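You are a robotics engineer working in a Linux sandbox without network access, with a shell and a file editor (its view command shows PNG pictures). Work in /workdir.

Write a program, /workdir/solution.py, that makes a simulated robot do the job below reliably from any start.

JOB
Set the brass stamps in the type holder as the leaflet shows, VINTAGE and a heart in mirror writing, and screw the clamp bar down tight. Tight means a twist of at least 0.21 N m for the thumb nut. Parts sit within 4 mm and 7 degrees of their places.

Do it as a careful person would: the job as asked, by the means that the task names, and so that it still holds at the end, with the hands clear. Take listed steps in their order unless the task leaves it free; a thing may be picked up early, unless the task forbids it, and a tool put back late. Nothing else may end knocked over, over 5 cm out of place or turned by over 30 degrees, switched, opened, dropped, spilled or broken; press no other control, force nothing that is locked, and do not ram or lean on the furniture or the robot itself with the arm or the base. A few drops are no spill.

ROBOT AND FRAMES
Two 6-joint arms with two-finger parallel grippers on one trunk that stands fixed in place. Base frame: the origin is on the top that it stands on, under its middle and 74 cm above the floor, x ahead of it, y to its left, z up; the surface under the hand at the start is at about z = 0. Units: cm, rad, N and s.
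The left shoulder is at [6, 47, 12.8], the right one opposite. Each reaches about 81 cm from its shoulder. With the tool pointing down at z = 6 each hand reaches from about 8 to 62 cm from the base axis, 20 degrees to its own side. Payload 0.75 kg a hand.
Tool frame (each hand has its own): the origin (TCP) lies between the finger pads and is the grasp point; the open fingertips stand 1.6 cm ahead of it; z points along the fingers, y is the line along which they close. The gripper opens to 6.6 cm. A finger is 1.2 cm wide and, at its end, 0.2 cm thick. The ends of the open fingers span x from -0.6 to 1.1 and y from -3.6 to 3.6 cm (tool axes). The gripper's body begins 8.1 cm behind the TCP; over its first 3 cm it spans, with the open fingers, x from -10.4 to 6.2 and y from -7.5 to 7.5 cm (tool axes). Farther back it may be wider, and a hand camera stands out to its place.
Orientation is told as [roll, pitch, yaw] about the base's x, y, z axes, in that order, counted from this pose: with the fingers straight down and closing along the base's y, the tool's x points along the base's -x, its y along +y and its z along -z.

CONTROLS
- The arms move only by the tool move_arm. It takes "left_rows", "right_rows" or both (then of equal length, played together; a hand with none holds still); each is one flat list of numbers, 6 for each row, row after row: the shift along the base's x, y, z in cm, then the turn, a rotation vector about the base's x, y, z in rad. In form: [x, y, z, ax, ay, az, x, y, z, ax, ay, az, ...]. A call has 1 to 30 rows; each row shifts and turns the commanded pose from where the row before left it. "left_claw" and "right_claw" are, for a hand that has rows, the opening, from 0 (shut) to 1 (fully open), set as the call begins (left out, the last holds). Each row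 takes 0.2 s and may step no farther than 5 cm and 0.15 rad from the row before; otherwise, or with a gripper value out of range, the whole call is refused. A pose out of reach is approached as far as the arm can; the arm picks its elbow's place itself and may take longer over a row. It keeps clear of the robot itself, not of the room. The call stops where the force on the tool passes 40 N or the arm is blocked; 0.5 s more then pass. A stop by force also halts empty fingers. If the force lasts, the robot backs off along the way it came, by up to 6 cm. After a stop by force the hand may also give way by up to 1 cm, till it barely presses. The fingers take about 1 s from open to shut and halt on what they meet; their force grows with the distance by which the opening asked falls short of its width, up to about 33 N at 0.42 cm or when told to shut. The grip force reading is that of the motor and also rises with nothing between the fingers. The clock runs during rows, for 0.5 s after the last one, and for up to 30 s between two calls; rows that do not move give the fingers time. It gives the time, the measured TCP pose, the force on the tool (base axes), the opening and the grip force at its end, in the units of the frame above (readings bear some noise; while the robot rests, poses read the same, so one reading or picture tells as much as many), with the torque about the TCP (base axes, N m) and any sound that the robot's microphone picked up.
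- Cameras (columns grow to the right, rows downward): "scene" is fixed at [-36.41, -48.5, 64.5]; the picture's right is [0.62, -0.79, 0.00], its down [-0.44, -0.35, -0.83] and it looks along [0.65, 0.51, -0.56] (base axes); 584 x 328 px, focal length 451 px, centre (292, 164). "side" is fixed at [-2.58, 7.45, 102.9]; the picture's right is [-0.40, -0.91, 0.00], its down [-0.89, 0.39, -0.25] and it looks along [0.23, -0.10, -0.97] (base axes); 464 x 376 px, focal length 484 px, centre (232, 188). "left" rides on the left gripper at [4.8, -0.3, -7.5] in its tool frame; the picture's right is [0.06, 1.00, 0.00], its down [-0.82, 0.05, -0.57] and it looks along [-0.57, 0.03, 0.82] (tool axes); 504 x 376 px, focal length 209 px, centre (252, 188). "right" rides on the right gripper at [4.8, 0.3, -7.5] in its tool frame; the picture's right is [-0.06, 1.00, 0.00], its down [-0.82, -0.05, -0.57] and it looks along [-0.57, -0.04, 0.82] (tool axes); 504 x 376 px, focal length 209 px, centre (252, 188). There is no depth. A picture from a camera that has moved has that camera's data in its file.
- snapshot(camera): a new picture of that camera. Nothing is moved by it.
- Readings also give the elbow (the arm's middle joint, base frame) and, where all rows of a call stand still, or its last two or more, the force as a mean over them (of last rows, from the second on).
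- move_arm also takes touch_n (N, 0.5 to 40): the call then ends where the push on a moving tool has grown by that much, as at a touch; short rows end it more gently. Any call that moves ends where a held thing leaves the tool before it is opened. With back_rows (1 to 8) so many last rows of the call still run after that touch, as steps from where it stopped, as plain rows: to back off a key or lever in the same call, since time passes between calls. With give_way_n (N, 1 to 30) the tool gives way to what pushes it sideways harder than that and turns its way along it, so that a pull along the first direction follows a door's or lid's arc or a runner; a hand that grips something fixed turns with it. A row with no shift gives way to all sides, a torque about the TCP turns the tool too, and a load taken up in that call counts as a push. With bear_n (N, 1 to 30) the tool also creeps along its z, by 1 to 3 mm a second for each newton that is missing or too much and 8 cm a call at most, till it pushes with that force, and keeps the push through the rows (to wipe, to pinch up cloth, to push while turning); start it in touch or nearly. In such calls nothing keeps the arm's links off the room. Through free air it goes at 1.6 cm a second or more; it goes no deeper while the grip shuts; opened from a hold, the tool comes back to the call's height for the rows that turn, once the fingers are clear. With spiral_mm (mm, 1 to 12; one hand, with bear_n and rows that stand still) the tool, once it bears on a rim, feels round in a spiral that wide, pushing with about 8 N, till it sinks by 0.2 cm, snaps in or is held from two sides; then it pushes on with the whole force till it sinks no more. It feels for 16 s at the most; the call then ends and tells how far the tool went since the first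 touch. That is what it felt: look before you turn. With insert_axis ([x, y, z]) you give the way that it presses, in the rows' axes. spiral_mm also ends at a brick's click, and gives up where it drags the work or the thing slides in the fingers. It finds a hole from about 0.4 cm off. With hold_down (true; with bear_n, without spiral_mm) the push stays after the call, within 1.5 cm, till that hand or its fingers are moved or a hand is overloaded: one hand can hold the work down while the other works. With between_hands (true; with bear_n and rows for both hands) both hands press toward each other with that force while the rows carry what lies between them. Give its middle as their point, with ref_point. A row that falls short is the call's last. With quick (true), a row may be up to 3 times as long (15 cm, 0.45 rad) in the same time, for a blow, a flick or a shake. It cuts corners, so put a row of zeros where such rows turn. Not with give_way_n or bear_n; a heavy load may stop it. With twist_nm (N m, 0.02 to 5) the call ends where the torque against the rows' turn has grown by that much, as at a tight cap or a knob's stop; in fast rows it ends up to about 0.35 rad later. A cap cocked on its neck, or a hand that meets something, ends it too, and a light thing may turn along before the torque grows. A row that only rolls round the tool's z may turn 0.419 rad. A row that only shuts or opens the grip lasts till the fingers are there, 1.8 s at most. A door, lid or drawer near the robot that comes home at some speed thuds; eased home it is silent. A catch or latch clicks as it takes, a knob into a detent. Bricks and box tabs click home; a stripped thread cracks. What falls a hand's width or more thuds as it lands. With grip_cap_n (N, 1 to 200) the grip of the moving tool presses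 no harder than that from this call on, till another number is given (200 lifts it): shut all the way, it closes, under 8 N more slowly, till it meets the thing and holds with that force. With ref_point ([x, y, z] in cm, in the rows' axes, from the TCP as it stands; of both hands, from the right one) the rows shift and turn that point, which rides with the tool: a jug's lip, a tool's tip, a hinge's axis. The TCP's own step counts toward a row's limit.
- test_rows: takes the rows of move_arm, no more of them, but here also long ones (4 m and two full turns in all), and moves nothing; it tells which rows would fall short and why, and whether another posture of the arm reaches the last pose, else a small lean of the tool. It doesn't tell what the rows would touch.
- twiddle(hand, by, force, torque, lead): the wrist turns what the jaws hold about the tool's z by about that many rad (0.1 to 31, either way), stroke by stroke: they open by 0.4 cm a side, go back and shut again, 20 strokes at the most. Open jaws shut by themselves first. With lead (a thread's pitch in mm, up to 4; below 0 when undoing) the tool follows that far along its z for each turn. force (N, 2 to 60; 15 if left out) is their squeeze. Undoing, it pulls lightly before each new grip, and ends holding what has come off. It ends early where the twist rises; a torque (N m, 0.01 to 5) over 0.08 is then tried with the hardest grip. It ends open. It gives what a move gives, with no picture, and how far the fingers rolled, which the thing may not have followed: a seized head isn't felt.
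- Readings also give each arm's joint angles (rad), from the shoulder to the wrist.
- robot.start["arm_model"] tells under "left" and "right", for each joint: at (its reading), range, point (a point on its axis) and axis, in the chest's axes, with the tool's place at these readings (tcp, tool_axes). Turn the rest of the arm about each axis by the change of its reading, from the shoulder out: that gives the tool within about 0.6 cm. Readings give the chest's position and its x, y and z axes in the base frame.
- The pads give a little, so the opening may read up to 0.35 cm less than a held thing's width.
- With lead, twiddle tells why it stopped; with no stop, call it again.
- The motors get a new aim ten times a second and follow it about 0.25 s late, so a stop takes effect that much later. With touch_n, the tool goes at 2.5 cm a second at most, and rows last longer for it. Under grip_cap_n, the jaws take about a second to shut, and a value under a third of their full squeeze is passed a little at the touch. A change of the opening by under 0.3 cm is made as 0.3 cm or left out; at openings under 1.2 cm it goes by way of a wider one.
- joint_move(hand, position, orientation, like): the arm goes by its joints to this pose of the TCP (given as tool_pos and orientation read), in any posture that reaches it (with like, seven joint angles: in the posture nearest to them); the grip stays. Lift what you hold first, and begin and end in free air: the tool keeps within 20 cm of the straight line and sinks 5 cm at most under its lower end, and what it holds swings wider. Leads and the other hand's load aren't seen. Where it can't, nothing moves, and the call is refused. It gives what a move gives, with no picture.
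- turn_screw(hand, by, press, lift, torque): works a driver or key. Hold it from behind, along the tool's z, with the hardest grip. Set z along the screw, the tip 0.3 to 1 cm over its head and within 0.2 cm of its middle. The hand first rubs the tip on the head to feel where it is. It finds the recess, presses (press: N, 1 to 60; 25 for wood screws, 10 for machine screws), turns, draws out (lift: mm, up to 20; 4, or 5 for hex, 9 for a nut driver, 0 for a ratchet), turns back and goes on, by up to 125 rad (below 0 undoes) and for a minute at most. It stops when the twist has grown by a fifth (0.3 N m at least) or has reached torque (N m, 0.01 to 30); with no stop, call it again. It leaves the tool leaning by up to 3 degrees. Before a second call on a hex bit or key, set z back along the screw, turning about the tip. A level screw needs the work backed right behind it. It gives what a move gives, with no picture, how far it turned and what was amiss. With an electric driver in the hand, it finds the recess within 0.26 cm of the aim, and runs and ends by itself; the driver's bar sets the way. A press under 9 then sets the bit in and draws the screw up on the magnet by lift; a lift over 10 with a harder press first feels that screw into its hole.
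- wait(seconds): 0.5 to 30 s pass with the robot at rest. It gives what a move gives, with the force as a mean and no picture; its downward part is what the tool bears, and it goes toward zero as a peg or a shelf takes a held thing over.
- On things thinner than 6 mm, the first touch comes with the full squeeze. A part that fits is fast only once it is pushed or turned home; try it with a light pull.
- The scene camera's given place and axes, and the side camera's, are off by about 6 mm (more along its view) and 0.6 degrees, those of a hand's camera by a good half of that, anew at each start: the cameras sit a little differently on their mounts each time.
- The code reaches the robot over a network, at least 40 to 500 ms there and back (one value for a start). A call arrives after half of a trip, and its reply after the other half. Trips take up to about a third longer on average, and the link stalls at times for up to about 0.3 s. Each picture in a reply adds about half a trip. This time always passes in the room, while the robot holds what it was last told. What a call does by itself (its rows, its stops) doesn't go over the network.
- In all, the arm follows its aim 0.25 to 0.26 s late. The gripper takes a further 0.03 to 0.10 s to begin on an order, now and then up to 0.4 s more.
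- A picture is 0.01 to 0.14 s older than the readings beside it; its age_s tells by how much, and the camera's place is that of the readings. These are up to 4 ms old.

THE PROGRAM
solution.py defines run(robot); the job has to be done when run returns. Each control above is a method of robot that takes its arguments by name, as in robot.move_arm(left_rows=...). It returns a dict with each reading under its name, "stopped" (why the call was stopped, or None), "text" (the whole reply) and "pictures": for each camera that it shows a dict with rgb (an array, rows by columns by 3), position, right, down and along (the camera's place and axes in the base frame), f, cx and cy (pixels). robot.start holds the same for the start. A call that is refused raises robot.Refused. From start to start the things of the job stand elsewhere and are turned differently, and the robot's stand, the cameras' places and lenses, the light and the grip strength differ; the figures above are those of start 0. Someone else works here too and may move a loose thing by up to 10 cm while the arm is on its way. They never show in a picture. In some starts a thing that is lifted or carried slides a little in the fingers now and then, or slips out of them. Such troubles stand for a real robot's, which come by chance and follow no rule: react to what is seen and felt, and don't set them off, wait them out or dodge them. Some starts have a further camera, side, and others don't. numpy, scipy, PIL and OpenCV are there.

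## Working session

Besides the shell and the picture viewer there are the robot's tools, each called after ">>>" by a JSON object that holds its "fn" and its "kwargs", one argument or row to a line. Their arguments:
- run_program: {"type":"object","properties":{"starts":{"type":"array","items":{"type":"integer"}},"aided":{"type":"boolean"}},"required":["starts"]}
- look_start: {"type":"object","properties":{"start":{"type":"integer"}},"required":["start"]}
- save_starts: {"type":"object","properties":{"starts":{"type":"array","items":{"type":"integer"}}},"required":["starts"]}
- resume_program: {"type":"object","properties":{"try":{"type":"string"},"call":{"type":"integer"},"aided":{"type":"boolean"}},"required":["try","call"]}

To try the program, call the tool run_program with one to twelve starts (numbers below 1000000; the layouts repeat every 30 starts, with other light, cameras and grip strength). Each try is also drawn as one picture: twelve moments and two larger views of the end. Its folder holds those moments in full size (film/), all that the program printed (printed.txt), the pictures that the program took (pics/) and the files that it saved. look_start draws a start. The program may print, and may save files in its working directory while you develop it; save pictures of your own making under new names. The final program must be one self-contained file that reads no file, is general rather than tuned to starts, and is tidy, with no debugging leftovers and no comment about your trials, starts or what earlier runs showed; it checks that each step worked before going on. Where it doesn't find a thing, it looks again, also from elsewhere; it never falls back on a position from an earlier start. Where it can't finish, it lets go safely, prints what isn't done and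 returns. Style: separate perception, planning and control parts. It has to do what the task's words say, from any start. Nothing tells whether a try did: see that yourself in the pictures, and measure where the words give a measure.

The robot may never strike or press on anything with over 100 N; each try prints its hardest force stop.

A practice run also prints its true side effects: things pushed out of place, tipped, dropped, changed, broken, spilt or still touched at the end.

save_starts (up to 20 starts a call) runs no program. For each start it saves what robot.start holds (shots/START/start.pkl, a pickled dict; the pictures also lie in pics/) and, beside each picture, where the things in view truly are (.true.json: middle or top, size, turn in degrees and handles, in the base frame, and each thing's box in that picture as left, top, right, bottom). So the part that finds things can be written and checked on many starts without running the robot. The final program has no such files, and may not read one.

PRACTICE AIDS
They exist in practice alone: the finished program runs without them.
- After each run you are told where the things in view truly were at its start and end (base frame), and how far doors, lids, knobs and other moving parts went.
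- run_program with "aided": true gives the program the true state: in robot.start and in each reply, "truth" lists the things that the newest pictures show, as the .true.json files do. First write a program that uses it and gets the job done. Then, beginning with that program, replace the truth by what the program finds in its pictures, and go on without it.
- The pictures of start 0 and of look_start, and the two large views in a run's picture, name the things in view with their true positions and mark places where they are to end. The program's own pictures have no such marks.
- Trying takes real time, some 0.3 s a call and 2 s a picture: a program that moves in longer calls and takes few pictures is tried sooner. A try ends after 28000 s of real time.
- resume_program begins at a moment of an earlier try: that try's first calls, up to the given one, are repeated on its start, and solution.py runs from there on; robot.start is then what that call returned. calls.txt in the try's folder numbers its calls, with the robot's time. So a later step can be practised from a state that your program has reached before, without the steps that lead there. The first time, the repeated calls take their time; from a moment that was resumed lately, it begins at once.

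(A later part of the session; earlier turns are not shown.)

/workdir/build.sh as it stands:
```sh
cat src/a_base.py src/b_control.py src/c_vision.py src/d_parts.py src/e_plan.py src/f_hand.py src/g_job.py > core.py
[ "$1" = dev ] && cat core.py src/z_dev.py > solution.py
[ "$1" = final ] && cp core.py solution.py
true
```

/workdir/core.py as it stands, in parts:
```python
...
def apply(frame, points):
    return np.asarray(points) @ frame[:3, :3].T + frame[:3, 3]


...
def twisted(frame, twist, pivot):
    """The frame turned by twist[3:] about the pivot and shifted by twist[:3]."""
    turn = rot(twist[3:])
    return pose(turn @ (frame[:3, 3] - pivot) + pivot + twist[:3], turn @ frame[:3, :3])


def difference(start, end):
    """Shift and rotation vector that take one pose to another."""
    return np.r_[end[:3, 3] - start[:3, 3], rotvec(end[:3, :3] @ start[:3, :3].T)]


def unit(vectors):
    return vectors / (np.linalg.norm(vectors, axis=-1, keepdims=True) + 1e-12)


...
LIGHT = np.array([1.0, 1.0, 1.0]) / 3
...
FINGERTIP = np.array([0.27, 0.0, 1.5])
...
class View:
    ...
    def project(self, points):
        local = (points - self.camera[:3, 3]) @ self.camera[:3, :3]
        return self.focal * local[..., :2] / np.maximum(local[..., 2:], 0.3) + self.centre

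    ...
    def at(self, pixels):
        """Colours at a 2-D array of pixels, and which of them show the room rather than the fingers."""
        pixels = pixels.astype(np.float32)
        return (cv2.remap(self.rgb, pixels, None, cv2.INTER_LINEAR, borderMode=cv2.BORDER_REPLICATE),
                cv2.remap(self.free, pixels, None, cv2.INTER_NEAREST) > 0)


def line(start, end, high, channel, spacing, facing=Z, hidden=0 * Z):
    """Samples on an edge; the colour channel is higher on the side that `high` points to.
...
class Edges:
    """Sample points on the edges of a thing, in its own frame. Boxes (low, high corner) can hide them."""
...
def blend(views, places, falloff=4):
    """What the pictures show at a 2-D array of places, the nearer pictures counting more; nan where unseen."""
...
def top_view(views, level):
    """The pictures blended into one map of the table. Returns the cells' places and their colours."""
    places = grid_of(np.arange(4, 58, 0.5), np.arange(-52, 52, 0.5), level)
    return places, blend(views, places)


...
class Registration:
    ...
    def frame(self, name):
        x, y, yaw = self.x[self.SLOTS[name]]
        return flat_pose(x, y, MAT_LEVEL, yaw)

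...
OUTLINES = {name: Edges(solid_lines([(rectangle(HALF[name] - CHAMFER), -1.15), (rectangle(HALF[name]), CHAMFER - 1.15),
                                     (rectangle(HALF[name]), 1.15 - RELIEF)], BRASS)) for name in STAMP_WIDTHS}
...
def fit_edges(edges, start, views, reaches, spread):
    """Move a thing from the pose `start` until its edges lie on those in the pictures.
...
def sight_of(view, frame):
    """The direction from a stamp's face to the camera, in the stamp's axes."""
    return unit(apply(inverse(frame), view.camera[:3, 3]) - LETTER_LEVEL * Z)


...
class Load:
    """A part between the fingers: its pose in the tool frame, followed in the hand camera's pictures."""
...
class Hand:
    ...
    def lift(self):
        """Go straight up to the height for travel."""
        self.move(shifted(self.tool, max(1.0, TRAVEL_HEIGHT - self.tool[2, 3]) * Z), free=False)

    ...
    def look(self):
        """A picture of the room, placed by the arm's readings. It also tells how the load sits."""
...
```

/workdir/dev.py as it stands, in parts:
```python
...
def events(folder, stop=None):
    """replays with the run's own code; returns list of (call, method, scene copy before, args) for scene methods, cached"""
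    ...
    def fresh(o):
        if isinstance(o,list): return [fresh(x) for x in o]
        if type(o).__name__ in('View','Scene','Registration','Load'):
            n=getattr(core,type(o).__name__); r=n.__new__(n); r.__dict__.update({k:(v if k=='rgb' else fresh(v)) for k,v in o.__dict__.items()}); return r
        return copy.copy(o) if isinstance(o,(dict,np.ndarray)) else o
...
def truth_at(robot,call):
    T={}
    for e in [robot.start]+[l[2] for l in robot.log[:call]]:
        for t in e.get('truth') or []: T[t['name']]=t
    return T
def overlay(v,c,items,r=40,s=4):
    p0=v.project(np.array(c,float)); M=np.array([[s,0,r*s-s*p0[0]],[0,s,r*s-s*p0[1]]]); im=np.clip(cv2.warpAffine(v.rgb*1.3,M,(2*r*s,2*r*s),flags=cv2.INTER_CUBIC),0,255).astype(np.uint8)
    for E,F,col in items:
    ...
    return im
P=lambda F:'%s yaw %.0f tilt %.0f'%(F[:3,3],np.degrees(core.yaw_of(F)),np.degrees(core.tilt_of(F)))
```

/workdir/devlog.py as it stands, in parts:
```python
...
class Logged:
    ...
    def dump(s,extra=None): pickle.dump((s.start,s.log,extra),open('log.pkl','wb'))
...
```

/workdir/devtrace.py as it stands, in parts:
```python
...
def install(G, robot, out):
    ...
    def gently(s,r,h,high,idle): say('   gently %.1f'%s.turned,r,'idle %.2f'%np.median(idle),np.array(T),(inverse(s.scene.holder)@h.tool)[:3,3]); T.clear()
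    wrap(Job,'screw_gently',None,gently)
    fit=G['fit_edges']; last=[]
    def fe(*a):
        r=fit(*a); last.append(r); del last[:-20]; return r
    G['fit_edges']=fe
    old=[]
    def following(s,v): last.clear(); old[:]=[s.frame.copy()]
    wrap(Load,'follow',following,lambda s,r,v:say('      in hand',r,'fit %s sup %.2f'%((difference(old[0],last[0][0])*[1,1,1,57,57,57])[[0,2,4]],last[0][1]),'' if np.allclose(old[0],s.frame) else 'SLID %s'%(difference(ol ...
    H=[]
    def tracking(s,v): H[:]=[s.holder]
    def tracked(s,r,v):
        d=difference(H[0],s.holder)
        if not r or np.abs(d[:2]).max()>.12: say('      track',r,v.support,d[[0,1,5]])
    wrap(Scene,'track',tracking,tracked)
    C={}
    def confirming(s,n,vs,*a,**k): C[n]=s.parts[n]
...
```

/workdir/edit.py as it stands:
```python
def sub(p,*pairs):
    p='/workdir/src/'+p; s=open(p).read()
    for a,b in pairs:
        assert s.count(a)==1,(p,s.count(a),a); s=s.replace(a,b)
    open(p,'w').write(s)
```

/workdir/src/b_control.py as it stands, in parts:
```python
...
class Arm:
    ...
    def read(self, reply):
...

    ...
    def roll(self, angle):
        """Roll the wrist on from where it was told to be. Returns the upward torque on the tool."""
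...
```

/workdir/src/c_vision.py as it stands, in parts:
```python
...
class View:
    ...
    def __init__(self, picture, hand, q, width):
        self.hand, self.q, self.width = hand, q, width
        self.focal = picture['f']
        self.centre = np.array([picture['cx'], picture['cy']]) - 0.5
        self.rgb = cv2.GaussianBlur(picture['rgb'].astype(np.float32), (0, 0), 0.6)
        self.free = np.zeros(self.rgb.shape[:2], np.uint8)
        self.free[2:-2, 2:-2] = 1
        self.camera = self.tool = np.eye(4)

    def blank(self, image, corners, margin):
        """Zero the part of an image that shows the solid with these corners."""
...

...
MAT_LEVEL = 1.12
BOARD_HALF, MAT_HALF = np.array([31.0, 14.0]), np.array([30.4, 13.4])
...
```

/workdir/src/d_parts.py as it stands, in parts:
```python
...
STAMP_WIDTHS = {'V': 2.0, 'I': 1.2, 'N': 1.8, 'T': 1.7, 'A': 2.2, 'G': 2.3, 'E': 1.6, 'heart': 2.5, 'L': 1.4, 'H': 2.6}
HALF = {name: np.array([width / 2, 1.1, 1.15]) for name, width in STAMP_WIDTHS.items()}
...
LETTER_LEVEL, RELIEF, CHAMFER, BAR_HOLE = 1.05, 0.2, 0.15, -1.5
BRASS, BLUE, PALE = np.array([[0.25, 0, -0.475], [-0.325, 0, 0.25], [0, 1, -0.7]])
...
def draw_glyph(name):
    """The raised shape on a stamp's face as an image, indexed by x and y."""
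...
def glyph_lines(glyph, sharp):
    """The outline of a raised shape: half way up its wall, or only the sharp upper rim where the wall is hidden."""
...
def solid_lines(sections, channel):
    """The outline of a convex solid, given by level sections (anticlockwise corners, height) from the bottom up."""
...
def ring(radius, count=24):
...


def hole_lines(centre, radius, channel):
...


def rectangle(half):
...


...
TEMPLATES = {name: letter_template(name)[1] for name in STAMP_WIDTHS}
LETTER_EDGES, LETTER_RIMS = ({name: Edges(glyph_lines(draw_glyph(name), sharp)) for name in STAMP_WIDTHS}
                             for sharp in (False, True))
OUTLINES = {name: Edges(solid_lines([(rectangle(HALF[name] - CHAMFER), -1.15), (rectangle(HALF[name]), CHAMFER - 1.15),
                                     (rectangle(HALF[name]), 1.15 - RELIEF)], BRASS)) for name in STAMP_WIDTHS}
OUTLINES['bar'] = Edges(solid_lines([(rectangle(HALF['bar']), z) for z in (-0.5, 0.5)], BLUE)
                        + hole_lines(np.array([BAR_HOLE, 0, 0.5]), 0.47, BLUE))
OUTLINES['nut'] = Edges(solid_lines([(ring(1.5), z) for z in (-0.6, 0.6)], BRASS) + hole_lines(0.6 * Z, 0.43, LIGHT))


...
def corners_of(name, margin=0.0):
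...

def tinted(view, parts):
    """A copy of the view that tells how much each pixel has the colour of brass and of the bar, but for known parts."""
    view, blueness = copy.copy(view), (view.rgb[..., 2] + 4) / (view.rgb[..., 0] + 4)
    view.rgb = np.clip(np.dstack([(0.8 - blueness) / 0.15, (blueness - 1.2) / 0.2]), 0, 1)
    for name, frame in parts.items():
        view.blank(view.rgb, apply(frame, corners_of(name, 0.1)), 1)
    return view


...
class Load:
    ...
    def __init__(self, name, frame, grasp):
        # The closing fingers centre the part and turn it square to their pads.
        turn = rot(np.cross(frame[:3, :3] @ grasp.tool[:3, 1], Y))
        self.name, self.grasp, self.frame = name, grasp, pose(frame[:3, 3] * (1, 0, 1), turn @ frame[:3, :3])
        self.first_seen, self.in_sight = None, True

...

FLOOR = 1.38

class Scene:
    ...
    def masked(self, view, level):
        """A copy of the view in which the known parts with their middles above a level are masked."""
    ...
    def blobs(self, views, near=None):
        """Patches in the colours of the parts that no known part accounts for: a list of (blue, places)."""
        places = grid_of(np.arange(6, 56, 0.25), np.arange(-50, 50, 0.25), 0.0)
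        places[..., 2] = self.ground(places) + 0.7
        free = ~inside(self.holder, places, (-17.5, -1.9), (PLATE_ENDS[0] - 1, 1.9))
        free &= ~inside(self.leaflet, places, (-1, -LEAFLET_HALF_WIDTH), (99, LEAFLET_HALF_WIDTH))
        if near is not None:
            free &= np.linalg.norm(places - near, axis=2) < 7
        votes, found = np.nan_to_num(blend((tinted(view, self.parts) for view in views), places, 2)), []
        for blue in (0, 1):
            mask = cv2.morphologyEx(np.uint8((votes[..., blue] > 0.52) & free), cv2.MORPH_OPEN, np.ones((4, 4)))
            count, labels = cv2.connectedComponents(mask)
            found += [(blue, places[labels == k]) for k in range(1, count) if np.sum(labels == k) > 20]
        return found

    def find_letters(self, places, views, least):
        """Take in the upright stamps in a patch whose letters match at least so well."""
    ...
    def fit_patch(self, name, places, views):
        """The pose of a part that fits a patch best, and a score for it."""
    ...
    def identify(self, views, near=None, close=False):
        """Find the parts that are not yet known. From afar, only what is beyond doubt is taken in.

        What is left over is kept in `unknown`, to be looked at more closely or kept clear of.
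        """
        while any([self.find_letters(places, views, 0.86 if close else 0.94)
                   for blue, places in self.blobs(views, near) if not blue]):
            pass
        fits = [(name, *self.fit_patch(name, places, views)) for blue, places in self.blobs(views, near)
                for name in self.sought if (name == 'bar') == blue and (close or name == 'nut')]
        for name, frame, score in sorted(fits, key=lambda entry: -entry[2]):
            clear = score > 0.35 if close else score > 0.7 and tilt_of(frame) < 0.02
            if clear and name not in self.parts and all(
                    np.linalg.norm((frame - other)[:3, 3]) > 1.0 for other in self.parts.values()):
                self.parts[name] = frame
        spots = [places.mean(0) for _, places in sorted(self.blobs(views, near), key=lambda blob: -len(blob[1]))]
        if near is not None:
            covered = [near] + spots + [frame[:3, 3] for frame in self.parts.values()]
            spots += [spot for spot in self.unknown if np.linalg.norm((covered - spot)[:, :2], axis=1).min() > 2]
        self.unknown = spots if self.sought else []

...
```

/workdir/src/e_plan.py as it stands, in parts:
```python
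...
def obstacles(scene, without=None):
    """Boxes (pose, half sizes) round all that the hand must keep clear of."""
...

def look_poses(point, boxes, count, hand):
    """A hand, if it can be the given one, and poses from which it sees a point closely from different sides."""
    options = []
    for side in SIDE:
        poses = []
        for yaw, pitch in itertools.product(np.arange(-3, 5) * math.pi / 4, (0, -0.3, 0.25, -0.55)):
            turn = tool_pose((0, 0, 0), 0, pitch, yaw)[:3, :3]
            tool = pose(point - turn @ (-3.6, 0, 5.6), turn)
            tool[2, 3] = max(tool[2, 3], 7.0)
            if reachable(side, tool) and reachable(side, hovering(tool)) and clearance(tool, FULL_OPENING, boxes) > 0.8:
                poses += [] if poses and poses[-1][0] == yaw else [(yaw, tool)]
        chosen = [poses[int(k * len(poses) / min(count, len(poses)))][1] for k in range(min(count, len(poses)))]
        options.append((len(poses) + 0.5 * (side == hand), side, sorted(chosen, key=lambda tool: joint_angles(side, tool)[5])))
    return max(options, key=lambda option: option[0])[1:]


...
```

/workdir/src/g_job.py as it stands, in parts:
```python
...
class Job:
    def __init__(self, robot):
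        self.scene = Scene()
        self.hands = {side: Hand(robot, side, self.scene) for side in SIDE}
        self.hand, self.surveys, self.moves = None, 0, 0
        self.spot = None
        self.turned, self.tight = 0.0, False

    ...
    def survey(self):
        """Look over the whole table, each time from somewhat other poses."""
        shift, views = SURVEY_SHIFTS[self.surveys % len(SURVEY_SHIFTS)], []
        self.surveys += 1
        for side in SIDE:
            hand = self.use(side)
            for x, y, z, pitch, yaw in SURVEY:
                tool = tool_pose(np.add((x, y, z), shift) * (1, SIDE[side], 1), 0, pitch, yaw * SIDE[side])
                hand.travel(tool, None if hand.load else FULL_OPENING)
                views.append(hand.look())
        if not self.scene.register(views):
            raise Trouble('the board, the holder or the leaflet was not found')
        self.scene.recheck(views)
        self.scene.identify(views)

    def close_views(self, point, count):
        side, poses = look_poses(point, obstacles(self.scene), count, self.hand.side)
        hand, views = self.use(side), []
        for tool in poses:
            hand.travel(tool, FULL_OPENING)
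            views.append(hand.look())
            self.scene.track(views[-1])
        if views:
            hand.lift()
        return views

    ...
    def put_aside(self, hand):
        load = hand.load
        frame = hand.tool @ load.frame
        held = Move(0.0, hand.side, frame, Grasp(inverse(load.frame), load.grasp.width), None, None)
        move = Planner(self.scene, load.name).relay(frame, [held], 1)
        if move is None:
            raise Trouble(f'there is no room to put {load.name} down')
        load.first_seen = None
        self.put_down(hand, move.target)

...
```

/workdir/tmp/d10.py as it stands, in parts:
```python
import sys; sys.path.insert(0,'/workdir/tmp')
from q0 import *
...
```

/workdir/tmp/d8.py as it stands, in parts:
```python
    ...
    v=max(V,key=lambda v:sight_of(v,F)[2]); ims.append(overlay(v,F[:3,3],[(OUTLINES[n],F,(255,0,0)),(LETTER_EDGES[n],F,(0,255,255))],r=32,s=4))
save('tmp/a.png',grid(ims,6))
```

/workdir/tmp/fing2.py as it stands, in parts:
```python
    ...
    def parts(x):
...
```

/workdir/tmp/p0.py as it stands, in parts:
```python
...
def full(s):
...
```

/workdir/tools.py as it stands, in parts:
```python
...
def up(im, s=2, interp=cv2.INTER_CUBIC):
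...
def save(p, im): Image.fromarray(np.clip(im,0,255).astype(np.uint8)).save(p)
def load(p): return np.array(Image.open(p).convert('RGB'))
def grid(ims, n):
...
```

```bash
cd /workdir && cat > tmp/d12.py <<'EOF'
import sys; sys.path.insert(0,'/workdir/tmp')
from d11 import *
ims=[]
for kind in('bar','nut','other'):
    A=[];D=[]
    for tag,ld,vs in H:
        k=ld.name if ld.name in('bar','nut') else 'other' if sight_of(vs[0][1],ld.frame)[2]<.45 else ''
        if k!=kind: continue
        fits=[]
        for i,v in vs:
            v=copy.copy(v); v.rgb=v.rgb.astype(np.float32)
            F,s=fit_edges(OUTLINES[ld.name],ld.frame,[v],(0.3, 0.3, 0.2, 0.1, 0.1),Load.SLIDING); fits.append(np.r_[(difference(ld.frame,F)*[1,1,1,57,57,57])[[0,2,4]],s])
            if len(fits)==2 and sum(1 for x in ims if x[0]==kind)<6: ims.append((kind,overlay(v,apply(F,[0,0,0]),[(OUTLINES[ld.name],F,(255,0,0))],r=62,s=2)))
        print(tag[9:],ld.name,vs[0][0],*[str(f.round(2).tolist()).replace(',','') for f in fits[:4]])
save('tmp/a.png',grid([i for _,i in ims],6))
EOF
python tmp/d12.py
```

```text
64 bar 425 [-0.02 -0.02 1.22 0.77] [0.04 -0.0 -0.15 0.89] [0.05 -0.04 -0.78 0.76]
65 bar 405 [-0.08 0.06 1.12 0.63] [-0.05 0.1 0.21 0.74] [-0.05 0.04 0.99 0.71]
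65 bar 442 [0.01 -0.02 0.46 0.64] [-0.04 0.12 -0.25 0.86] [-0.03 0.12 -0.82 0.75]
68 bar 442 [0.0 -0.23 -0.9 0.5] [0.01 0.01 0.2 0.91] [-0.03 0.02 0.43 0.89]
68 bar 478 [-0.01 -0.01 0.29 0.77] [-0.04 0.03 -0.82 0.77] [-0.04 -0.03 -0.95 0.69]
71 bar 413 [-0.06 -0.08 2.53 0.71] [-0.06 0.07 -0.56 0.69] [-0.06 0.06 -0.7 0.69]
72 bar 562 [0.02 -0.13 -1.37 0.3]
72 bar 596 [-0.0 -0.09 0.09 0.33] [0.01 0.05 -0.07 0.87] [0.03 0.02 -1.54 0.68]
75 bar 408 [-0.04 -0.05 0.65 0.41] [-0.05 -0.06 0.76 0.87] [-0.05 -0.08 -0.13 0.79] [-0.04 -0.07 1.7 0.75]
80 bar 375 [-0.03 0.06 2.16 0.71] [0.06 0.06 -0.11 0.88] [0.07 -0.01 -0.97 0.78]
83 bar 392 [0.01 0.06 1.57 0.68] [-0.02 0.21 -0.29 0.79] [-0.01 0.18 -0.57 0.68]
64 nut 447 [-0.06 0.15 1.72 0.84] [-0.02 0.04 0.18 0.79] [-0.02 0.02 -0.18 0.8]
65 nut 466 [-0.11 0.24 2.19 0.78] [-0.11 0.21 7.18 0.62] [-0.13 0.24 5.83 0.6]
65 nut 484 [-0.08 0.19 2.78 0.89] [-0.08 0.15 8.07 0.69] [-0.11 0.25 3.62 0.8]
68 nut 506 [-0.12 0.11 -0.51 0.81] [-0.13 0.14 -0.36 0.96] [-0.13 0.14 -0.7 0.96]
68 nut 527 [-0.01 0.13 1.18 0.85] [-0.04 0.37 6.36 0.93] [-0.05 0.4 5.51 0.94]
71 nut 441 [-0.04 -0.02 1.85 0.64] [-0.09 0.04 1.48 0.82] [-0.04 -0.07 0.3 0.84]
72 nut 616 [-0.13 0.21 2.11 0.64] [-0.25 0.23 3.07 0.8] [-0.22 0.16 1.89 0.81]
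75 nut 433 [-0.04 0.11 -0.0 0.95] [-0.04 0.1 -0.22 0.78] [-0.03 0.08 -0.59 0.79]
80 nut 395 [-0.02 0.0 -0.48 0.93] [-0.04 0.04 -0.51 0.91] [-0.05 0.06 -0.76 0.88]
83 nut 419 [-0.01 0.15 1.18 0.89] [-0.02 0.13 0.96 0.74] [-0.01 0.13 0.33 0.86]
64 I 161 [0.05 -0.11 -1.37 0.74] [0.05 -0.1 -1.27 0.73] [0.05 -0.1 -1.28 0.74]
64 I 187 [-0.08 0.21 -2.6 0.65] [-0.02 -0.02 -4.72 0.81] [-0.01 -0.04 -5.0 0.8]
65 N 203 [-0.06 -0.05 0.22 0.98] [-0.06 -0.04 0.21 0.99] [-0.04 -0.09 0.3 0.97]
71 A 282 [-0.1 0.15 -0.31 0.6] [-0.36 0.53 -6.86 0.61] [-0.38 0.55 -6.61 0.77]
72 E 432 [-0.04 0.08 0.26 0.7] [-0.04 0.1 -0.73 0.83] [-0.02 0.05 0.21 0.8]
72 E 460 [-0.08 0.07 0.24 0.97] [-0.05 -0.04 0.17 0.94] [-0.01 -0.17 -2.78 0.85]
75 A 246 [0.04 -0.07 1.31 0.55] [-0.03 0.03 0.8 0.79] [0.0 -0.03 1.21 0.77]
80 I 154 [0.05 -0.12 0.94 0.94] [0.03 -0.07 1.32 0.78] [0.26 -0.71 5.47 0.82]
80 A 240 [-0.09 0.14 -4.79 0.69] [0.04 -0.09 -1.51 0.89] [0.04 -0.09 -1.46 0.9]
83 A 228 [-0.13 -0.06 -2.0 0.72] [-0.15 -0.06 -2.87 0.67] [-0.2 0.07 -4.94 0.82]
```

View /workdir/tmp/a.png

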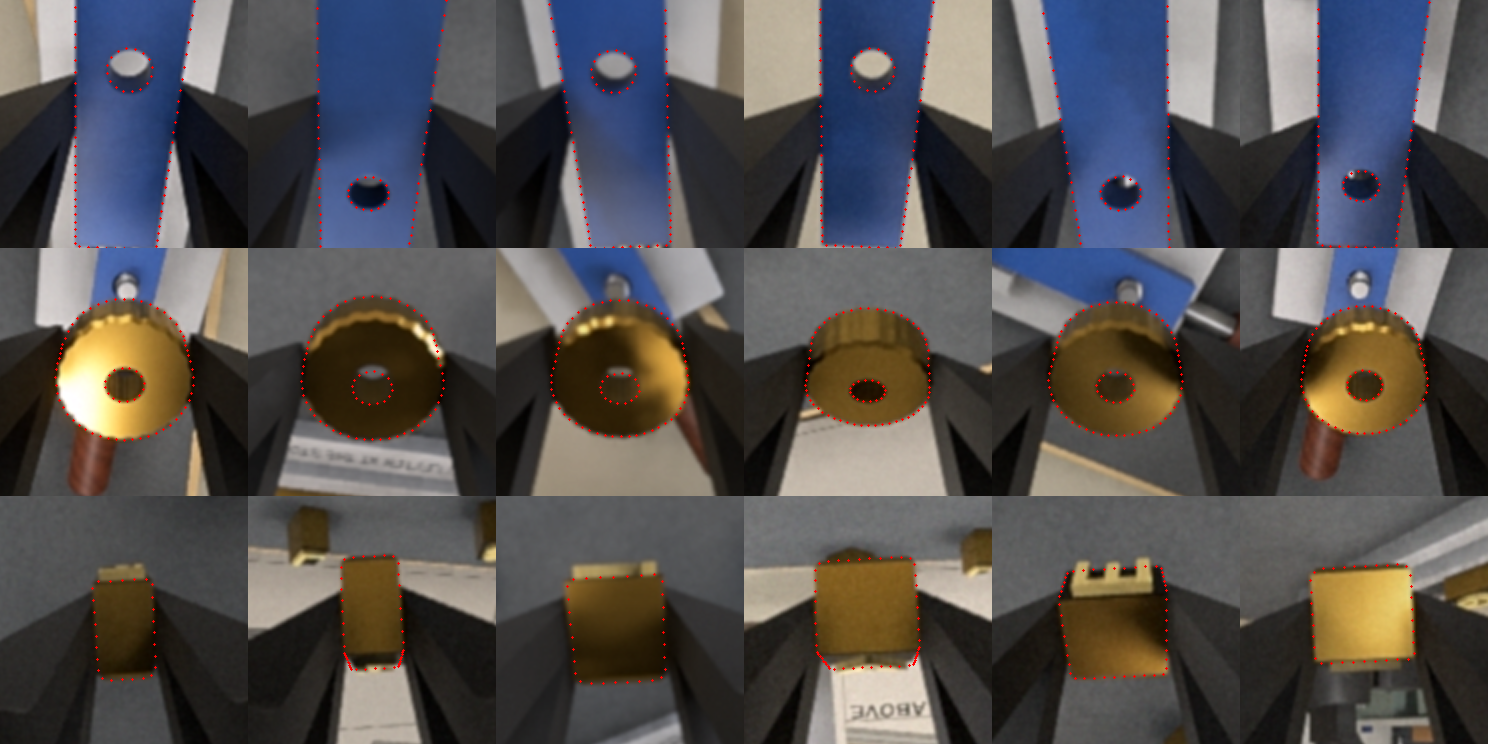

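```bash
cd /workdir && python - <<'EOF'
from edit import sub
s=open('src/d_parts.py').read()
a=s.index("        self.first_seen, self.in_sight = None, True"); b=s.index("FLOOR = 1.38")
s=s[:a]+'''        self.in_sight = True

    def corners(self, margin=0.0):
        return apply(self.frame, corners_of(self.name, margin))

    def follow(self, view):
        """Take over how the part sits in a picture: wholly where it has slid, else by half. False if it is not seen."""
        def fit(start):
            return fit_edges(HELD_EDGES[self.name], start, [view], (0.3, 0.3, 0.2, 0.1, 0.1), self.SLIDING)

        seen, support = fit(self.frame)
        if support < 0.72:
            starts = [twisted(self.frame, np.array([x, 0, z, 0, pitch, 0]), FINGERTIP)
                      for x in (-0.4, 0, 0.4) for z in (0, 0.4) for pitch in (-0.2, 0, 0.2)]
            seen, support = max([(seen, support + 0.08)] + [fit(start) for start in starts], key=lambda entry: entry[1])
        slide = difference(self.frame, seen) * (1, 0, 1, 0, 1, 0)
        # A part slides out of the fingers, never into them.
        if support > 0.5 and slide[2] > -0.3:
            slid = np.linalg.norm(slide[:3]) > 0.2 or abs(slide[4]) > 0.06
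            self.frame = twisted(self.frame, slide if slid else slide / 2, self.frame[:3, 3])
        return support > 0.3


'''+s[b:]
open('src/d_parts.py','w').write(s)
sub('d_parts.py',
('''LETTER_EDGES, LETTER_RIMS = ({name: Edges(glyph_lines(draw_glyph(name), sharp)) for name in STAMP_WIDTHS}
                             for sharp in (False, True))
OUTLINES = {name: Edges(solid_lines([(rectangle(HALF[name] - CHAMFER), -1.15), (rectangle(HALF[name]), CHAMFER - 1.15),
                                     (rectangle(HALF[name]), 1.15 - RELIEF)], BRASS)) for name in STAMP_WIDTHS}
OUTLINES['bar'] = Edges(solid_lines([(rectangle(HALF['bar']), z) for z in (-0.5, 0.5)], BLUE)
                        + hole_lines(np.array([BAR_HOLE, 0, 0.5]), 0.47, BLUE))
OUTLINES['nut'] = Edges(solid_lines([(ring(1.5), z) for z in (-0.6, 0.6)], BRASS) + hole_lines(0.6 * Z, 0.43, LIGHT))
''','''

def outline_lines(name):
    if name == 'bar':
        return (solid_lines([(rectangle(HALF[name]), z) for z in (-0.5, 0.5)], BLUE)
                + hole_lines(np.array([BAR_HOLE, 0, 0.5]), 0.47, BLUE))
    if name == 'nut':
        return solid_lines([(ring(1.485), z) for z in (-0.6, 0.6)], BRASS) + hole_lines(0.6 * Z, 0.43, LIGHT)
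    body, foot = rectangle(HALF[name]), rectangle(HALF[name] - CHAMFER)
    return solid_lines([(foot, -1.15), (body, CHAMFER - 1.15), (body, 1.15 - RELIEF)], BRASS)


def face_lines(name):
    """What a stamp's face shows from close by: the letter's rim, and the border between the dark face and the sides."""
    corners = np.c_[rectangle(HALF[name]), np.full(4, 1.15 - RELIEF)]
    sides = unit(np.cross(np.roll(corners, -1, axis=0) - corners, Z))
    return glyph_lines(draw_glyph(name), True) + [line(start, end, side - Z, LIGHT, 0.12, side, -Z)
                                                  for start, end, side in zip(corners, np.roll(corners, -1, axis=0), sides)]


LETTER_EDGES = {name: Edges(glyph_lines(draw_glyph(name), False)) for name in STAMP_WIDTHS}
OUTLINES = {name: Edges(outline_lines(name)) for name in HALF}
HELD_EDGES = {name: Edges(outline_lines(name) + (face_lines(name) if name in STAMP_WIDTHS else [])) for name in HALF}
'''),
('''        while any([self.find_letters(places, views, 0.86 if close else 0.94)
                   for blue, places in self.blobs(views, near) if not blue]):
            pass
''','''        if close:
            self.find_letters(near + np.c_[ring(2.0), np.zeros(24)], views, 0.9)
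        while any([self.find_letters(places, views, 0.86 if close else 0.94)
                   for blue, places in self.blobs(views, near) if not blue]):
            pass
'''))
sub('g_job.py',("        hand.look()\n        hand.lift()\n","        hand.lift()\n"),("        load.first_seen = None\n",""))
s=open('devtrace.py').read()
s=s.replace("""'' if np.allclose(old[0],s.frame) else 'SLID""","""'' if np.abs(difference(old[0],s.frame)/[.15,1,.15,1,.05,1]).max()<1 else 'SLID""")
open('devtrace.py','w').write(s)
EOF
sh build.sh; cat > tmp/d13.py <<'EOF'
import sys; sys.path.insert(0,'/workdir')
from dev import *; from core import *
import copy
H=pickle.load(open('tmp/holds.pkl','rb')); A=[]
for tag,ld,vs in H:
    F0=ld.frame.copy(); out=[]
    for i,v in vs[1:]:
        v=copy.copy(v); v.rgb=v.rgb.astype(np.float32); ok=ld.follow(v); d=(difference(F0,ld.frame)*[1,1,1,57,57,57])[[0,2,4]]; out.append(np.r_[d,ok])
    if out:
        A.append(out[-1])
        if np.abs(np.array(out)[:,:3]/[.17,.2,2.5]).max()>1 or not np.array(out)[:,3].all(): print(tag[9:],ld.name,vs[0][0],round(sight_of(v,F0)[2],1),*out)
print(np.median(A,0),np.percentile(np.abs(A),75,0))
EOF
python tmp/d13.py
cat > tmp/d14.py <<'EOF'
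import sys; sys.path.insert(0,'/workdir')
from dev import *; from core import *
ev,robot=events('runs/015_start72',262); C=[e for e in ev if e[1]=='identify' and e[0] in(67,77,259)]
pickle.dump(C,open('tmp/i72.pkl','wb')); ims=[]
for i,n,sc,a,k,r in C:
    if i==67:
        pl,co=top_view(a[0],1.8); top=np.nan_to_num(co*1.3).clip(0,255).astype(np.uint8)
        T=np.nan_to_num(blend((tinted(v,{}) for v in a[0]),pl,2))[...,0]; save('tmp/b.png',up(np.vstack([top[::-1,::-1],np.dstack([np.uint8(T*255)[::-1,::-1]]*3)]),4)); continue
    print(i,[(b,len(p),p.mean(0)) for b,p in sc.blobs(a[0],a[1])])
    sc.identify(*a,**k); print(sc.sought,sc.unknown)
    if i==77:
        for b,p in sc.blobs(a[0],a[1]): F,s=sc.fit_patch('nut',p,a[0]); print(P(F),s)
EOF
python tmp/d14.py
```

```text
64 I 161 0.0 [0.02 0.02 3.56 1.  ] [-0.17  0.04 -9.34  1.  ]
65 N 203 -0.0 [ -0.32   0.07 -11.5    1.  ] [ -0.32   0.05 -11.38   1.  ]
65 T 272 0.9 [0.05 0.21 0.93 1.  ] [0.07 0.19 0.97 1.  ]
65 A 298 0.9 [0.01 0.05 0.26 1.  ] [ 0.05  0.33 -0.59  1.  ]
65 E 345 0.9 [-0.01  0.22  0.31  1.  ] [-0.    0.21  0.37  1.  ]
65 nut 466 0.9 [-0.08  0.14  7.33  1.  ] [-0.08  0.15  7.09  1.  ]
65 nut 484 0.8 [-0.05  0.1   7.76  1.  ] [-0.07  0.17  4.13  1.  ]
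68 V 141 0.9 [-0.05  0.25  0.32  1.  ] [-0.03  0.2   0.45  1.  ]
68 N 199 1.0 [ 0.17 -0.11  0.01  1.  ] [ 0.18 -0.14 -0.19  1.  ]
68 A 315 0.9 [0.04 0.29 1.51 1.  ] [0.04 0.28 1.4  1.  ]
68 E 380 0.9 [-0.05  0.55 -4.11  1.  ] [-0.04  0.53 -3.98  1.  ]
68 nut 527 0.8 [-0.    0.31  6.19  1.  ] [-0.01  0.32  5.88  1.  ]
71 T 242 0.6 [ 0.2   0.28 -0.15  1.  ] [ 0.21  0.27 -0.29  1.  ]
71 A 282 0.1 [-0.3   0.38 -5.55  1.  ] [-0.31  0.38 -5.54  1.  ]
71 A 298 0.8 [-0.02  0.4   1.12  1.  ] [-0.    0.37  1.    1.  ]
72 A 382 0.9 [-0.01  0.23  0.26  1.  ] [0.01 0.19 0.68 1.  ]
72 E 460 -0.0 [-0.06  0.06 -1.38  1.  ] [-0.08  0.06 -2.6   1.  ]
72 nut 616 0.8 [-0.21  0.17  3.04  1.  ] [-0.2   0.14  2.51  1.  ]
75 I 148 0.6 [ 0.21 -0.25 -0.13  1.  ] [ 0.2  -0.26 -0.5   1.  ]
75 I 165 0.9 [ 0.11 -0.19  0.37  1.  ] [ 0.11 -0.2   0.21  1.  ]
75 N 190 0.9 [ 0.16 -0.19  0.24  1.  ] [ 0.17 -0.22 -0.09  1.  ]
80 I 154 -0.0 [ 0.   -0.02 -1.54  1.  ] [ 0.01 -0.04 -3.15  1.  ]
80 I 179 0.9 [ 0.19 -0.15  2.    1.  ] [ 0.15 -0.13  0.76  1.  ]
83 A 228 0.1 [-0.13 -0.13 -3.86  1.  ] [-0.13 -0.1  -3.39  1.  ]
83 A 246 0.9 [0.05 0.27 0.53 1.  ] [0.05 0.26 0.43 1.  ]
83 heart 351 0.9 [0.07 0.3  0.9  1.  ] [0.07 0.29 0.75 1.  ]
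83 bar 392 0.8 [-0.02  0.21 -0.29  1.  ] [-0.01  0.19 -0.45  1.  ]
[ 0.03  0.02 -0.    1.  ] [0.07 0.1  0.63 1.  ]
77 [(0, 56, array([30.38, 27.75,  1.34]))]
['V', 'E', 'bar', 'nut'] [array([30.38, 27.75,  1.34]), array([42.62,  7.5 ,  1.82]), array([37.46, 19.67,  1.82]), array([ 42.62, -15.07,   1.49]), array([ 21.86, -35.21,   0.95]), array([42.62, -5.38,  1.82])]
[30.36 27.32  2.62] yaw 112 tilt 90 0.07472251768785765
259 []
[] []
```

View /workdir/tmp/b.png

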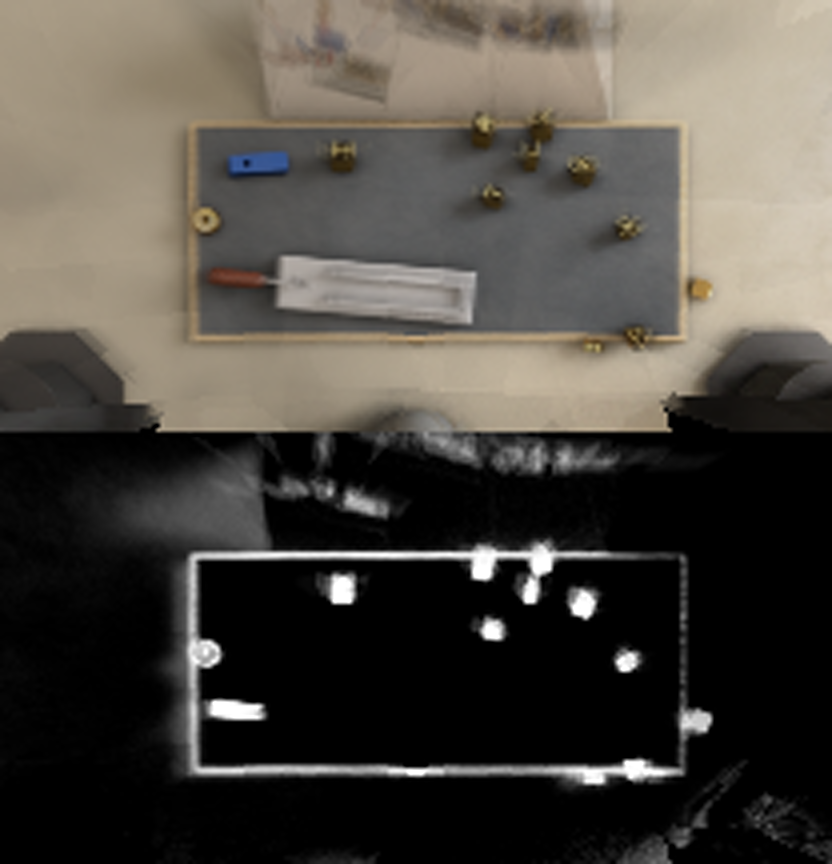

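```bash
cd /workdir && cat > tmp/d15.py <<'EOF'
import sys; sys.path.insert(0,'/workdir')
from dev import *; from core import *
import copy
i,n,sc,a,k,r=pickle.load(open('tmp/i72.pkl','rb'))[1]; ims=[]
for v in a[0]: ims.append(overlay(v,(29.9,25.9,1.7),[],r=70,s=2))
for v in a[0]:
    t=tinted(v,{}); t.rgb=np.dstack([t.rgb[...,0]*190]*3).astype(np.float32); ims.append(overlay(t,(29.9,25.9,1.7),[],r=70,s=2))
    print(v.at(v.project(np.array([[[30.9,25.9,2.3],[28.9,25.9,2.3],[29.9,24.9,2.3],[26,27.7,1.2],[26,30,0]]])))[0].round().astype(int).tolist())
save('tmp/a.png',grid(ims,4))
EOF
python tmp/d15.py
```

```text
[[[168, 165, 164], [168, 165, 134], [168, 165, 164], [127, 107, 79], [113, 103, 86]]]
[[[64, 46, 17], [69, 49, 18], [65, 47, 17], [124, 103, 72], [102, 93, 78]]]
[[[128, 101, 48], [138, 108, 50], [145, 118, 58], [129, 108, 80], [105, 96, 81]]]
[[[168, 165, 161], [168, 165, 152], [168, 165, 164], [127, 106, 76], [98, 89, 74]]]
```

View /workdir/tmp/a.png

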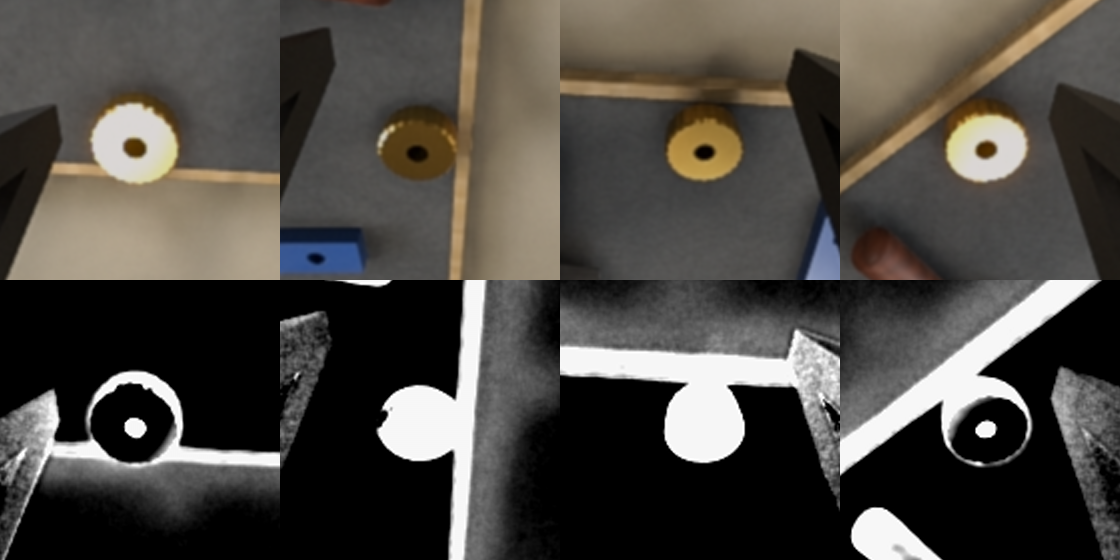

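```bash
cd /workdir && python - <<'EOF'
import glob, numpy as np, cv2
from PIL import Image
from tools import *
R=[]
for d in sorted(glob.glob('runs/01[45]_*')+glob.glob('runs/005_*')):
    fs=sorted(glob.glob(d+'/pics/*.png')); fs=[f for f in fs if '/000_' not in f][6:60:2]
    fr=[(np.mean(np.array(Image.open(f).convert('RGB'))[...,0]>=253),f) for f in fs]; R.append(max(fr))
R.sort(reverse=True); print([round(float(a),3) for a,_ in R])
ims=[]
for a,f in R[:6]:
    im=np.array(Image.open(f).convert('RGB')); im[im[...,0]>=253]=(255,0,255); ims.append(cv2.resize(im,None,fx=.7,fy=.7,interpolation=cv2.INTER_AREA))
save('tmp/a.png',grid(ims,3))
EOF
```

```text
[0.16, 0.051, 0.049, 0.044, 0.044, 0.03, 0.026, 0.024, 0.02, 0.013, 0.013, 0.012, 0.012, 0.011, 0.009, 0.007, 0.007, 0.005, 0.004, 0.004, 0.003, 0.003, 0.003, 0.003, 0.003, 0.002]
```

View /workdir/tmp/a.png

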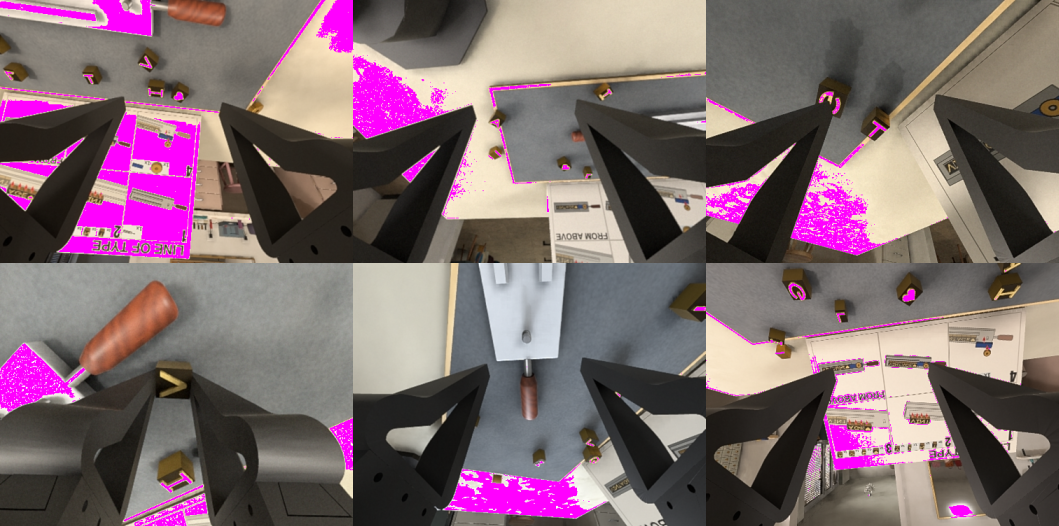

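```bash
cd /workdir && python - <<'EOF'
from edit import sub
sub('c_vision.py',("""        self.free = np.zeros(self.rgb.shape[:2], np.uint8)
""","""        self.glare = self.rgb[..., 0] > 248
        self.free = np.zeros(self.rgb.shape[:2], np.uint8)
"""))
sub('d_parts.py',
('''def tinted(view, parts):
    """A copy of the view that tells how much each pixel has the colour of brass and of the bar, but for known parts."""
    view, blueness = copy.copy(view), (view.rgb[..., 2] + 4) / (view.rgb[..., 0] + 4)
    view.rgb = np.clip(np.dstack([(0.8 - blueness) / 0.15, (blueness - 1.2) / 0.2]), 0, 1)
    for name, frame in parts.items():
        view.blank(view.rgb, apply(frame, corners_of(name, 0.1)), 1)
    return view
''','''def rim_pieces():
    """The corners of short pieces of the board's wooden rim."""
    inner, outer = rectangle(MAT_HALF), rectangle(BOARD_HALF)
    return [np.array([(*(corners[k - 1] + (corners[k] - corners[k - 1]) * part / 10), z) for corners in (inner, outer)
                      for part in (piece, piece + 1) for z in (-MAT_LEVEL, 0.1)]) for k in range(4) for piece in range(10)]


def tinted(view, board, parts):
    """A copy of the view that tells how much each pixel has the colour of brass and of the bar.

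    Glare may be brass. Known parts have neither colour, and the board's rim is masked.
    """
    view, blueness = copy.copy(view), (view.rgb[..., 2] + 4) / (view.rgb[..., 0] + 4)
    view.rgb = np.clip(np.dstack([np.maximum((0.8 - blueness) / 0.15, np.float32(0.3) * view.glare), (blueness - 1.2) / 0.2]), 0, 1)
    view.free = view.free.copy()
    for name, frame in parts.items():
        view.blank(view.rgb, apply(frame, corners_of(name, 0.1)), 1)
    for corners in rim_pieces():
        view.blank(view.free, apply(board, corners), 1)
    return view
'''),
("tinted(view, self.parts)","tinted(view, self.board, self.parts)"),
("""            return fit_edges(HELD_EDGES[self.name], start, [view], (0.3, 0.3, 0.2, 0.1, 0.1), self.SLIDING)

""","""            return fit_edges(edges, start, [view], (0.3, 0.3, 0.2, 0.1, 0.1), self.SLIDING)

        edges = (HELD_EDGES if sight_of(view, self.frame)[2] > 0.45 else OUTLINES)[self.name]
"""))
sub('e_plan.py',("def look_poses(point, boxes, count, hand):","def look_poses(point, boxes, count, hand, first_yaw):"),
("itertools.product(np.arange(-3, 5) * math.pi / 4, ","itertools.product(first_yaw + np.arange(-4, 4) * math.pi / 4, "))
sub('g_job.py',("        side, poses = look_poses(point, obstacles(self.scene), count, self.hand.side)\n",
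"""        \"\"\"Pictures of a point from several sides, each time from somewhat other ones.\"\"\"
        self.close_looks += 1
        side, poses = look_poses(point, obstacles(self.scene), count, self.hand.side, self.close_looks % (math.pi / 2))
"""),("self.hand, self.surveys, self.moves = None, 0, 0","self.hand, self.surveys, self.close_looks, self.moves = None, 0, 0, 0"))
s=open('dev.py').read()
s=s.replace("""r.__dict__.update({k:(v if k=='rgb' else fresh(v)) for k,v in o.__dict__.items()}); return r""","""r.__dict__.update({k:(v if k in('rgb','glare') else fresh(v)) for k,v in o.__dict__.items()})
            if hasattr(r,'rgb') and not hasattr(r,'glare'): r.glare=r.rgb[...,0]>248*(job.scene.gains[r.hand][0] if job.scene.gains else 1)
            return r""")
open('dev.py','w').write(s)
EOF
sh build.sh
cat > tmp/d16.py <<'EOF'
import sys; sys.path.insert(0,'/workdir')
from dev import *; from core import *
import time
TN=devtrace.TN
for f in sys.argv[1:]:
    ev,robot=events(f,135)
    for i,n,sc,a,k,r in ev:
        if n!='identify': continue
        T=truth_at(robot,i); before=set(sc.parts); t0=time.time(); sc.identify(*a,**k)
        bad=[m for m in sc.parts if TN[m] in T and np.linalg.norm(sc.parts[m][:2,3]-T[TN[m]]['centre'][:2])>1]
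        near=lambda u:min((np.linalg.norm(u[:2]-T[TN[m]]['centre'][:2]).round(1),m) for m in HALF if TN[m] in T)
        print(f[9:],i,'close' if k else 'survey','+',len(set(sc.parts)-before) if not k else sorted(set(sc.parts)-before),'sought',sc.sought,'BAD %s'%bad if bad else '','unk',['%s%.1f'%near(u)[::-1] for u in sc.unknown],'%.0fs'%(time.time()-t0))
    del ev,robot
EOF
python tmp/d16.py runs/015_start{72,71,64,68,80}
```

```text
start72 67 survey + 9 sought ['V', 'E', 'bar']  unk ['bar0.5', 'E0.5'] 2s
start72 77 close + ['nut'] sought ['V', 'E', 'bar']  unk ['H5.3', 'bar0.5', 'V1.7', 'E0.9', 'heart3.8'] 1s
start72 86 close + [] sought ['V', 'E', 'bar', 'nut']  unk ['nut1.9', 'bar0.5', 'V1.7', 'E0.9', 'heart3.8'] 0s
start72 96 close + ['bar'] sought ['V', 'E', 'nut']  unk ['nut1.9', 'V1.7', 'E0.9', 'heart3.8'] 0s
start72 106 close + ['V'] sought ['E', 'nut']  unk ['nut1.9', 'E0.9', 'heart3.8'] 0s
start72 115 close + ['E'] sought ['nut']  unk ['nut1.9', 'heart3.8'] 1s
start72 125 close + [] sought ['nut']  unk ['nut1.9'] 0s
start71 67 survey + 7 sought ['T', 'A', 'G', 'bar', 'nut'] BAD ['H'] unk ['bar1.0', 'A0.5', 'nut1.0', 'G1.0', 'T1.3'] 2s
start71 77 close + ['bar'] sought ['T', 'A', 'G', 'nut'] BAD ['H', 'bar'] unk ['A1.3', 'nut0.8', 'G0.4', 'T0.7'] 0s
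start71 87 close + [] sought ['T', 'A', 'G', 'nut'] BAD ['H', 'bar'] unk ['A5.9', 'nut0.8', 'G0.4', 'T0.7'] 2s
start71 97 close + ['nut'] sought ['T', 'A', 'G'] BAD ['H', 'bar', 'nut'] unk ['A5.9', 'G0.4', 'T0.7'] 2s
start71 107 close + ['G'] sought ['T', 'A'] BAD ['H', 'bar', 'nut'] unk ['A5.9', 'T0.7'] 0s
start71 115 close + ['T'] sought ['A'] BAD ['H', 'bar', 'nut'] unk ['A5.9'] 0s
start64 67 survey + 8 sought ['I', 'A', 'E', 'bar']  unk ['I0.2', 'E0.5', 'bar2.4'] 2s
start64 77 close + ['bar'] sought ['I', 'A', 'E']  unk ['A0.4', 'E0.6', 'I0.3'] 0s
start64 88 close + ['A'] sought ['I', 'E']  unk ['E0.6', 'I0.3'] 0s
start64 98 close + ['E'] sought ['I']  unk ['I0.3'] 0s
start64 108 close + ['I'] sought []  unk [] 0s
start68 67 survey + 8 sought ['N', 'A', 'bar', 'nut']  unk ['bar0.5', 'N1.0', 'nut0.9'] 2s
start68 77 close + ['bar'] sought ['N', 'A', 'nut']  unk ['nut0.5', 'N1.0', 'A1.0', 'nut21.0', 'N2.8'] 0s
start68 87 close + ['nut'] sought ['N', 'A']  unk ['N1.0', 'A1.0', 'nut21.0', 'N2.8'] 1s
start68 97 close + ['N'] sought ['A']  unk ['A1.0', 'nut21.0', 'N2.8'] 1s
start68 107 close + ['A'] sought []  unk [] 0s
start80 67 survey + 8 sought ['I', 'T', 'A', 'bar']  unk ['bar2.1', 'A0.9', 'I0.8', 'T0.9', 'bar4.0'] 3s
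start80 77 close + ['bar'] sought ['I', 'T', 'A']  unk ['A1.1', 'T1.3', 'I0.8', 'N6.8'] 1s
start80 87 close + ['A'] sought ['I', 'T']  unk ['T1.3', 'I0.8', 'N6.8'] 2s
start80 97 close + ['T'] sought ['I']  unk ['I0.8', 'N6.8'] 0s
start80 107 close + ['I'] sought []  unk [] 0s
```

```bash
cd /workdir && cat > tmp/mkid.py <<'EOF'
import sys; sys.path.insert(0,'/workdir')
from dev import *; from core import *
for f in sys.argv[1:]:
    ev,robot=events(f,135); C=[]
    for e in ev:
        if e[1]=='identify':
            for v in e[3][0]: v.rgb=v.rgb.astype(np.float16)
            C.append((e,truth_at(robot,e[0])))
    pickle.dump(C,open('tmp/id_%s.pkl'%f.split('start')[1],'wb')); del ev,robot
EOF
rm -f tmp/cache{1,2,9}.pkl tmp/reg35.pkl; df -h /workdir | tail -1; python tmp/mkid.py runs/015_start{64,65,68,71,72,75,80,83} runs/014_start{30,31,32,34}
cat > tmp/d17.py <<'EOF'
import sys; sys.path.insert(0,'/workdir')
from dev import *; from core import *
import glob
for f in sorted(glob.glob('tmp/id_*.pkl')):
    (e,T)=pickle.load(open(f,'rb'))[0]; sc=e[2]; V=e[3][0]; W=[];B=[]
    for v in V:
        v.rgb=v.rgb.astype(np.float32)
        pts=np.array([apply(sc.board,c[1::2].mean(0)) for c in rim_pieces()]); pts=pts[(np.linalg.norm(pts-v.camera[:3,3],axis=1)<35)&((pts-v.camera[:3,3])@v.camera[:3,2]>5)]
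        if len(pts):
            c,fr=v.at(v.project(pts[None])); W+=list(((c[...,2]+4)/(c[...,0]+4))[fr])
        pts=np.array([T[devtrace.TN[n]]['centre'] for n in STAMP_WIDTHS if devtrace.TN[n] in T]); pts=pts[(np.linalg.norm(pts-v.camera[:3,3],axis=1)<35)&((pts-v.camera[:3,3])@v.camera[:3,2]>5)]
        if len(pts):
            c,fr=v.at(v.project(pts[None])); B+=list(((c[...,2]+4)/(c[...,0]+4))[fr])
    print(f,'wood',np.percentile(W,[5,25,50,75]),'brass',np.percentile(B,[25,50,75,90]))
EOF
python tmp/d17.py
```

```text
/dev/vda        252G  4.0G   78G   5% /
tmp/id_30.pkl wood [0.55 0.65 0.67 0.69] brass [0.46 0.55 0.62 0.66]
tmp/id_31.pkl wood [0.59 0.64 0.67 0.7 ] brass [0.4  0.49 0.61 0.67]
tmp/id_32.pkl wood [0.63 0.68 0.71 0.74] brass [0.41 0.51 0.62 0.69]
tmp/id_34.pkl wood [0.59 0.63 0.66 0.71] brass [0.44 0.5  0.56 0.6 ]
tmp/id_64.pkl wood [0.6  0.64 0.67 0.7 ] brass [0.41 0.49 0.58 0.63]
tmp/id_65.pkl wood [0.59 0.62 0.66 0.7 ] brass [0.38 0.43 0.53 0.6 ]
tmp/id_68.pkl wood [0.57 0.63 0.66 0.68] brass [0.36 0.4  0.46 0.53]
tmp/id_71.pkl wood [0.6  0.63 0.66 0.67] brass [0.46 0.55 0.6  0.66]
tmp/id_72.pkl wood [0.58 0.62 0.65 0.68] brass [0.39 0.45 0.54 0.66]
tmp/id_75.pkl wood [0.62 0.64 0.66 0.68] brass [0.39 0.44 0.54 0.6 ]
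tmp/id_80.pkl wood [0.6  0.64 0.66 0.7 ] brass [0.35 0.44 0.51 0.61]
tmp/id_83.pkl wood [0.58 0.62 0.65 0.68] brass [0.38 0.41 0.48 0.55]
```

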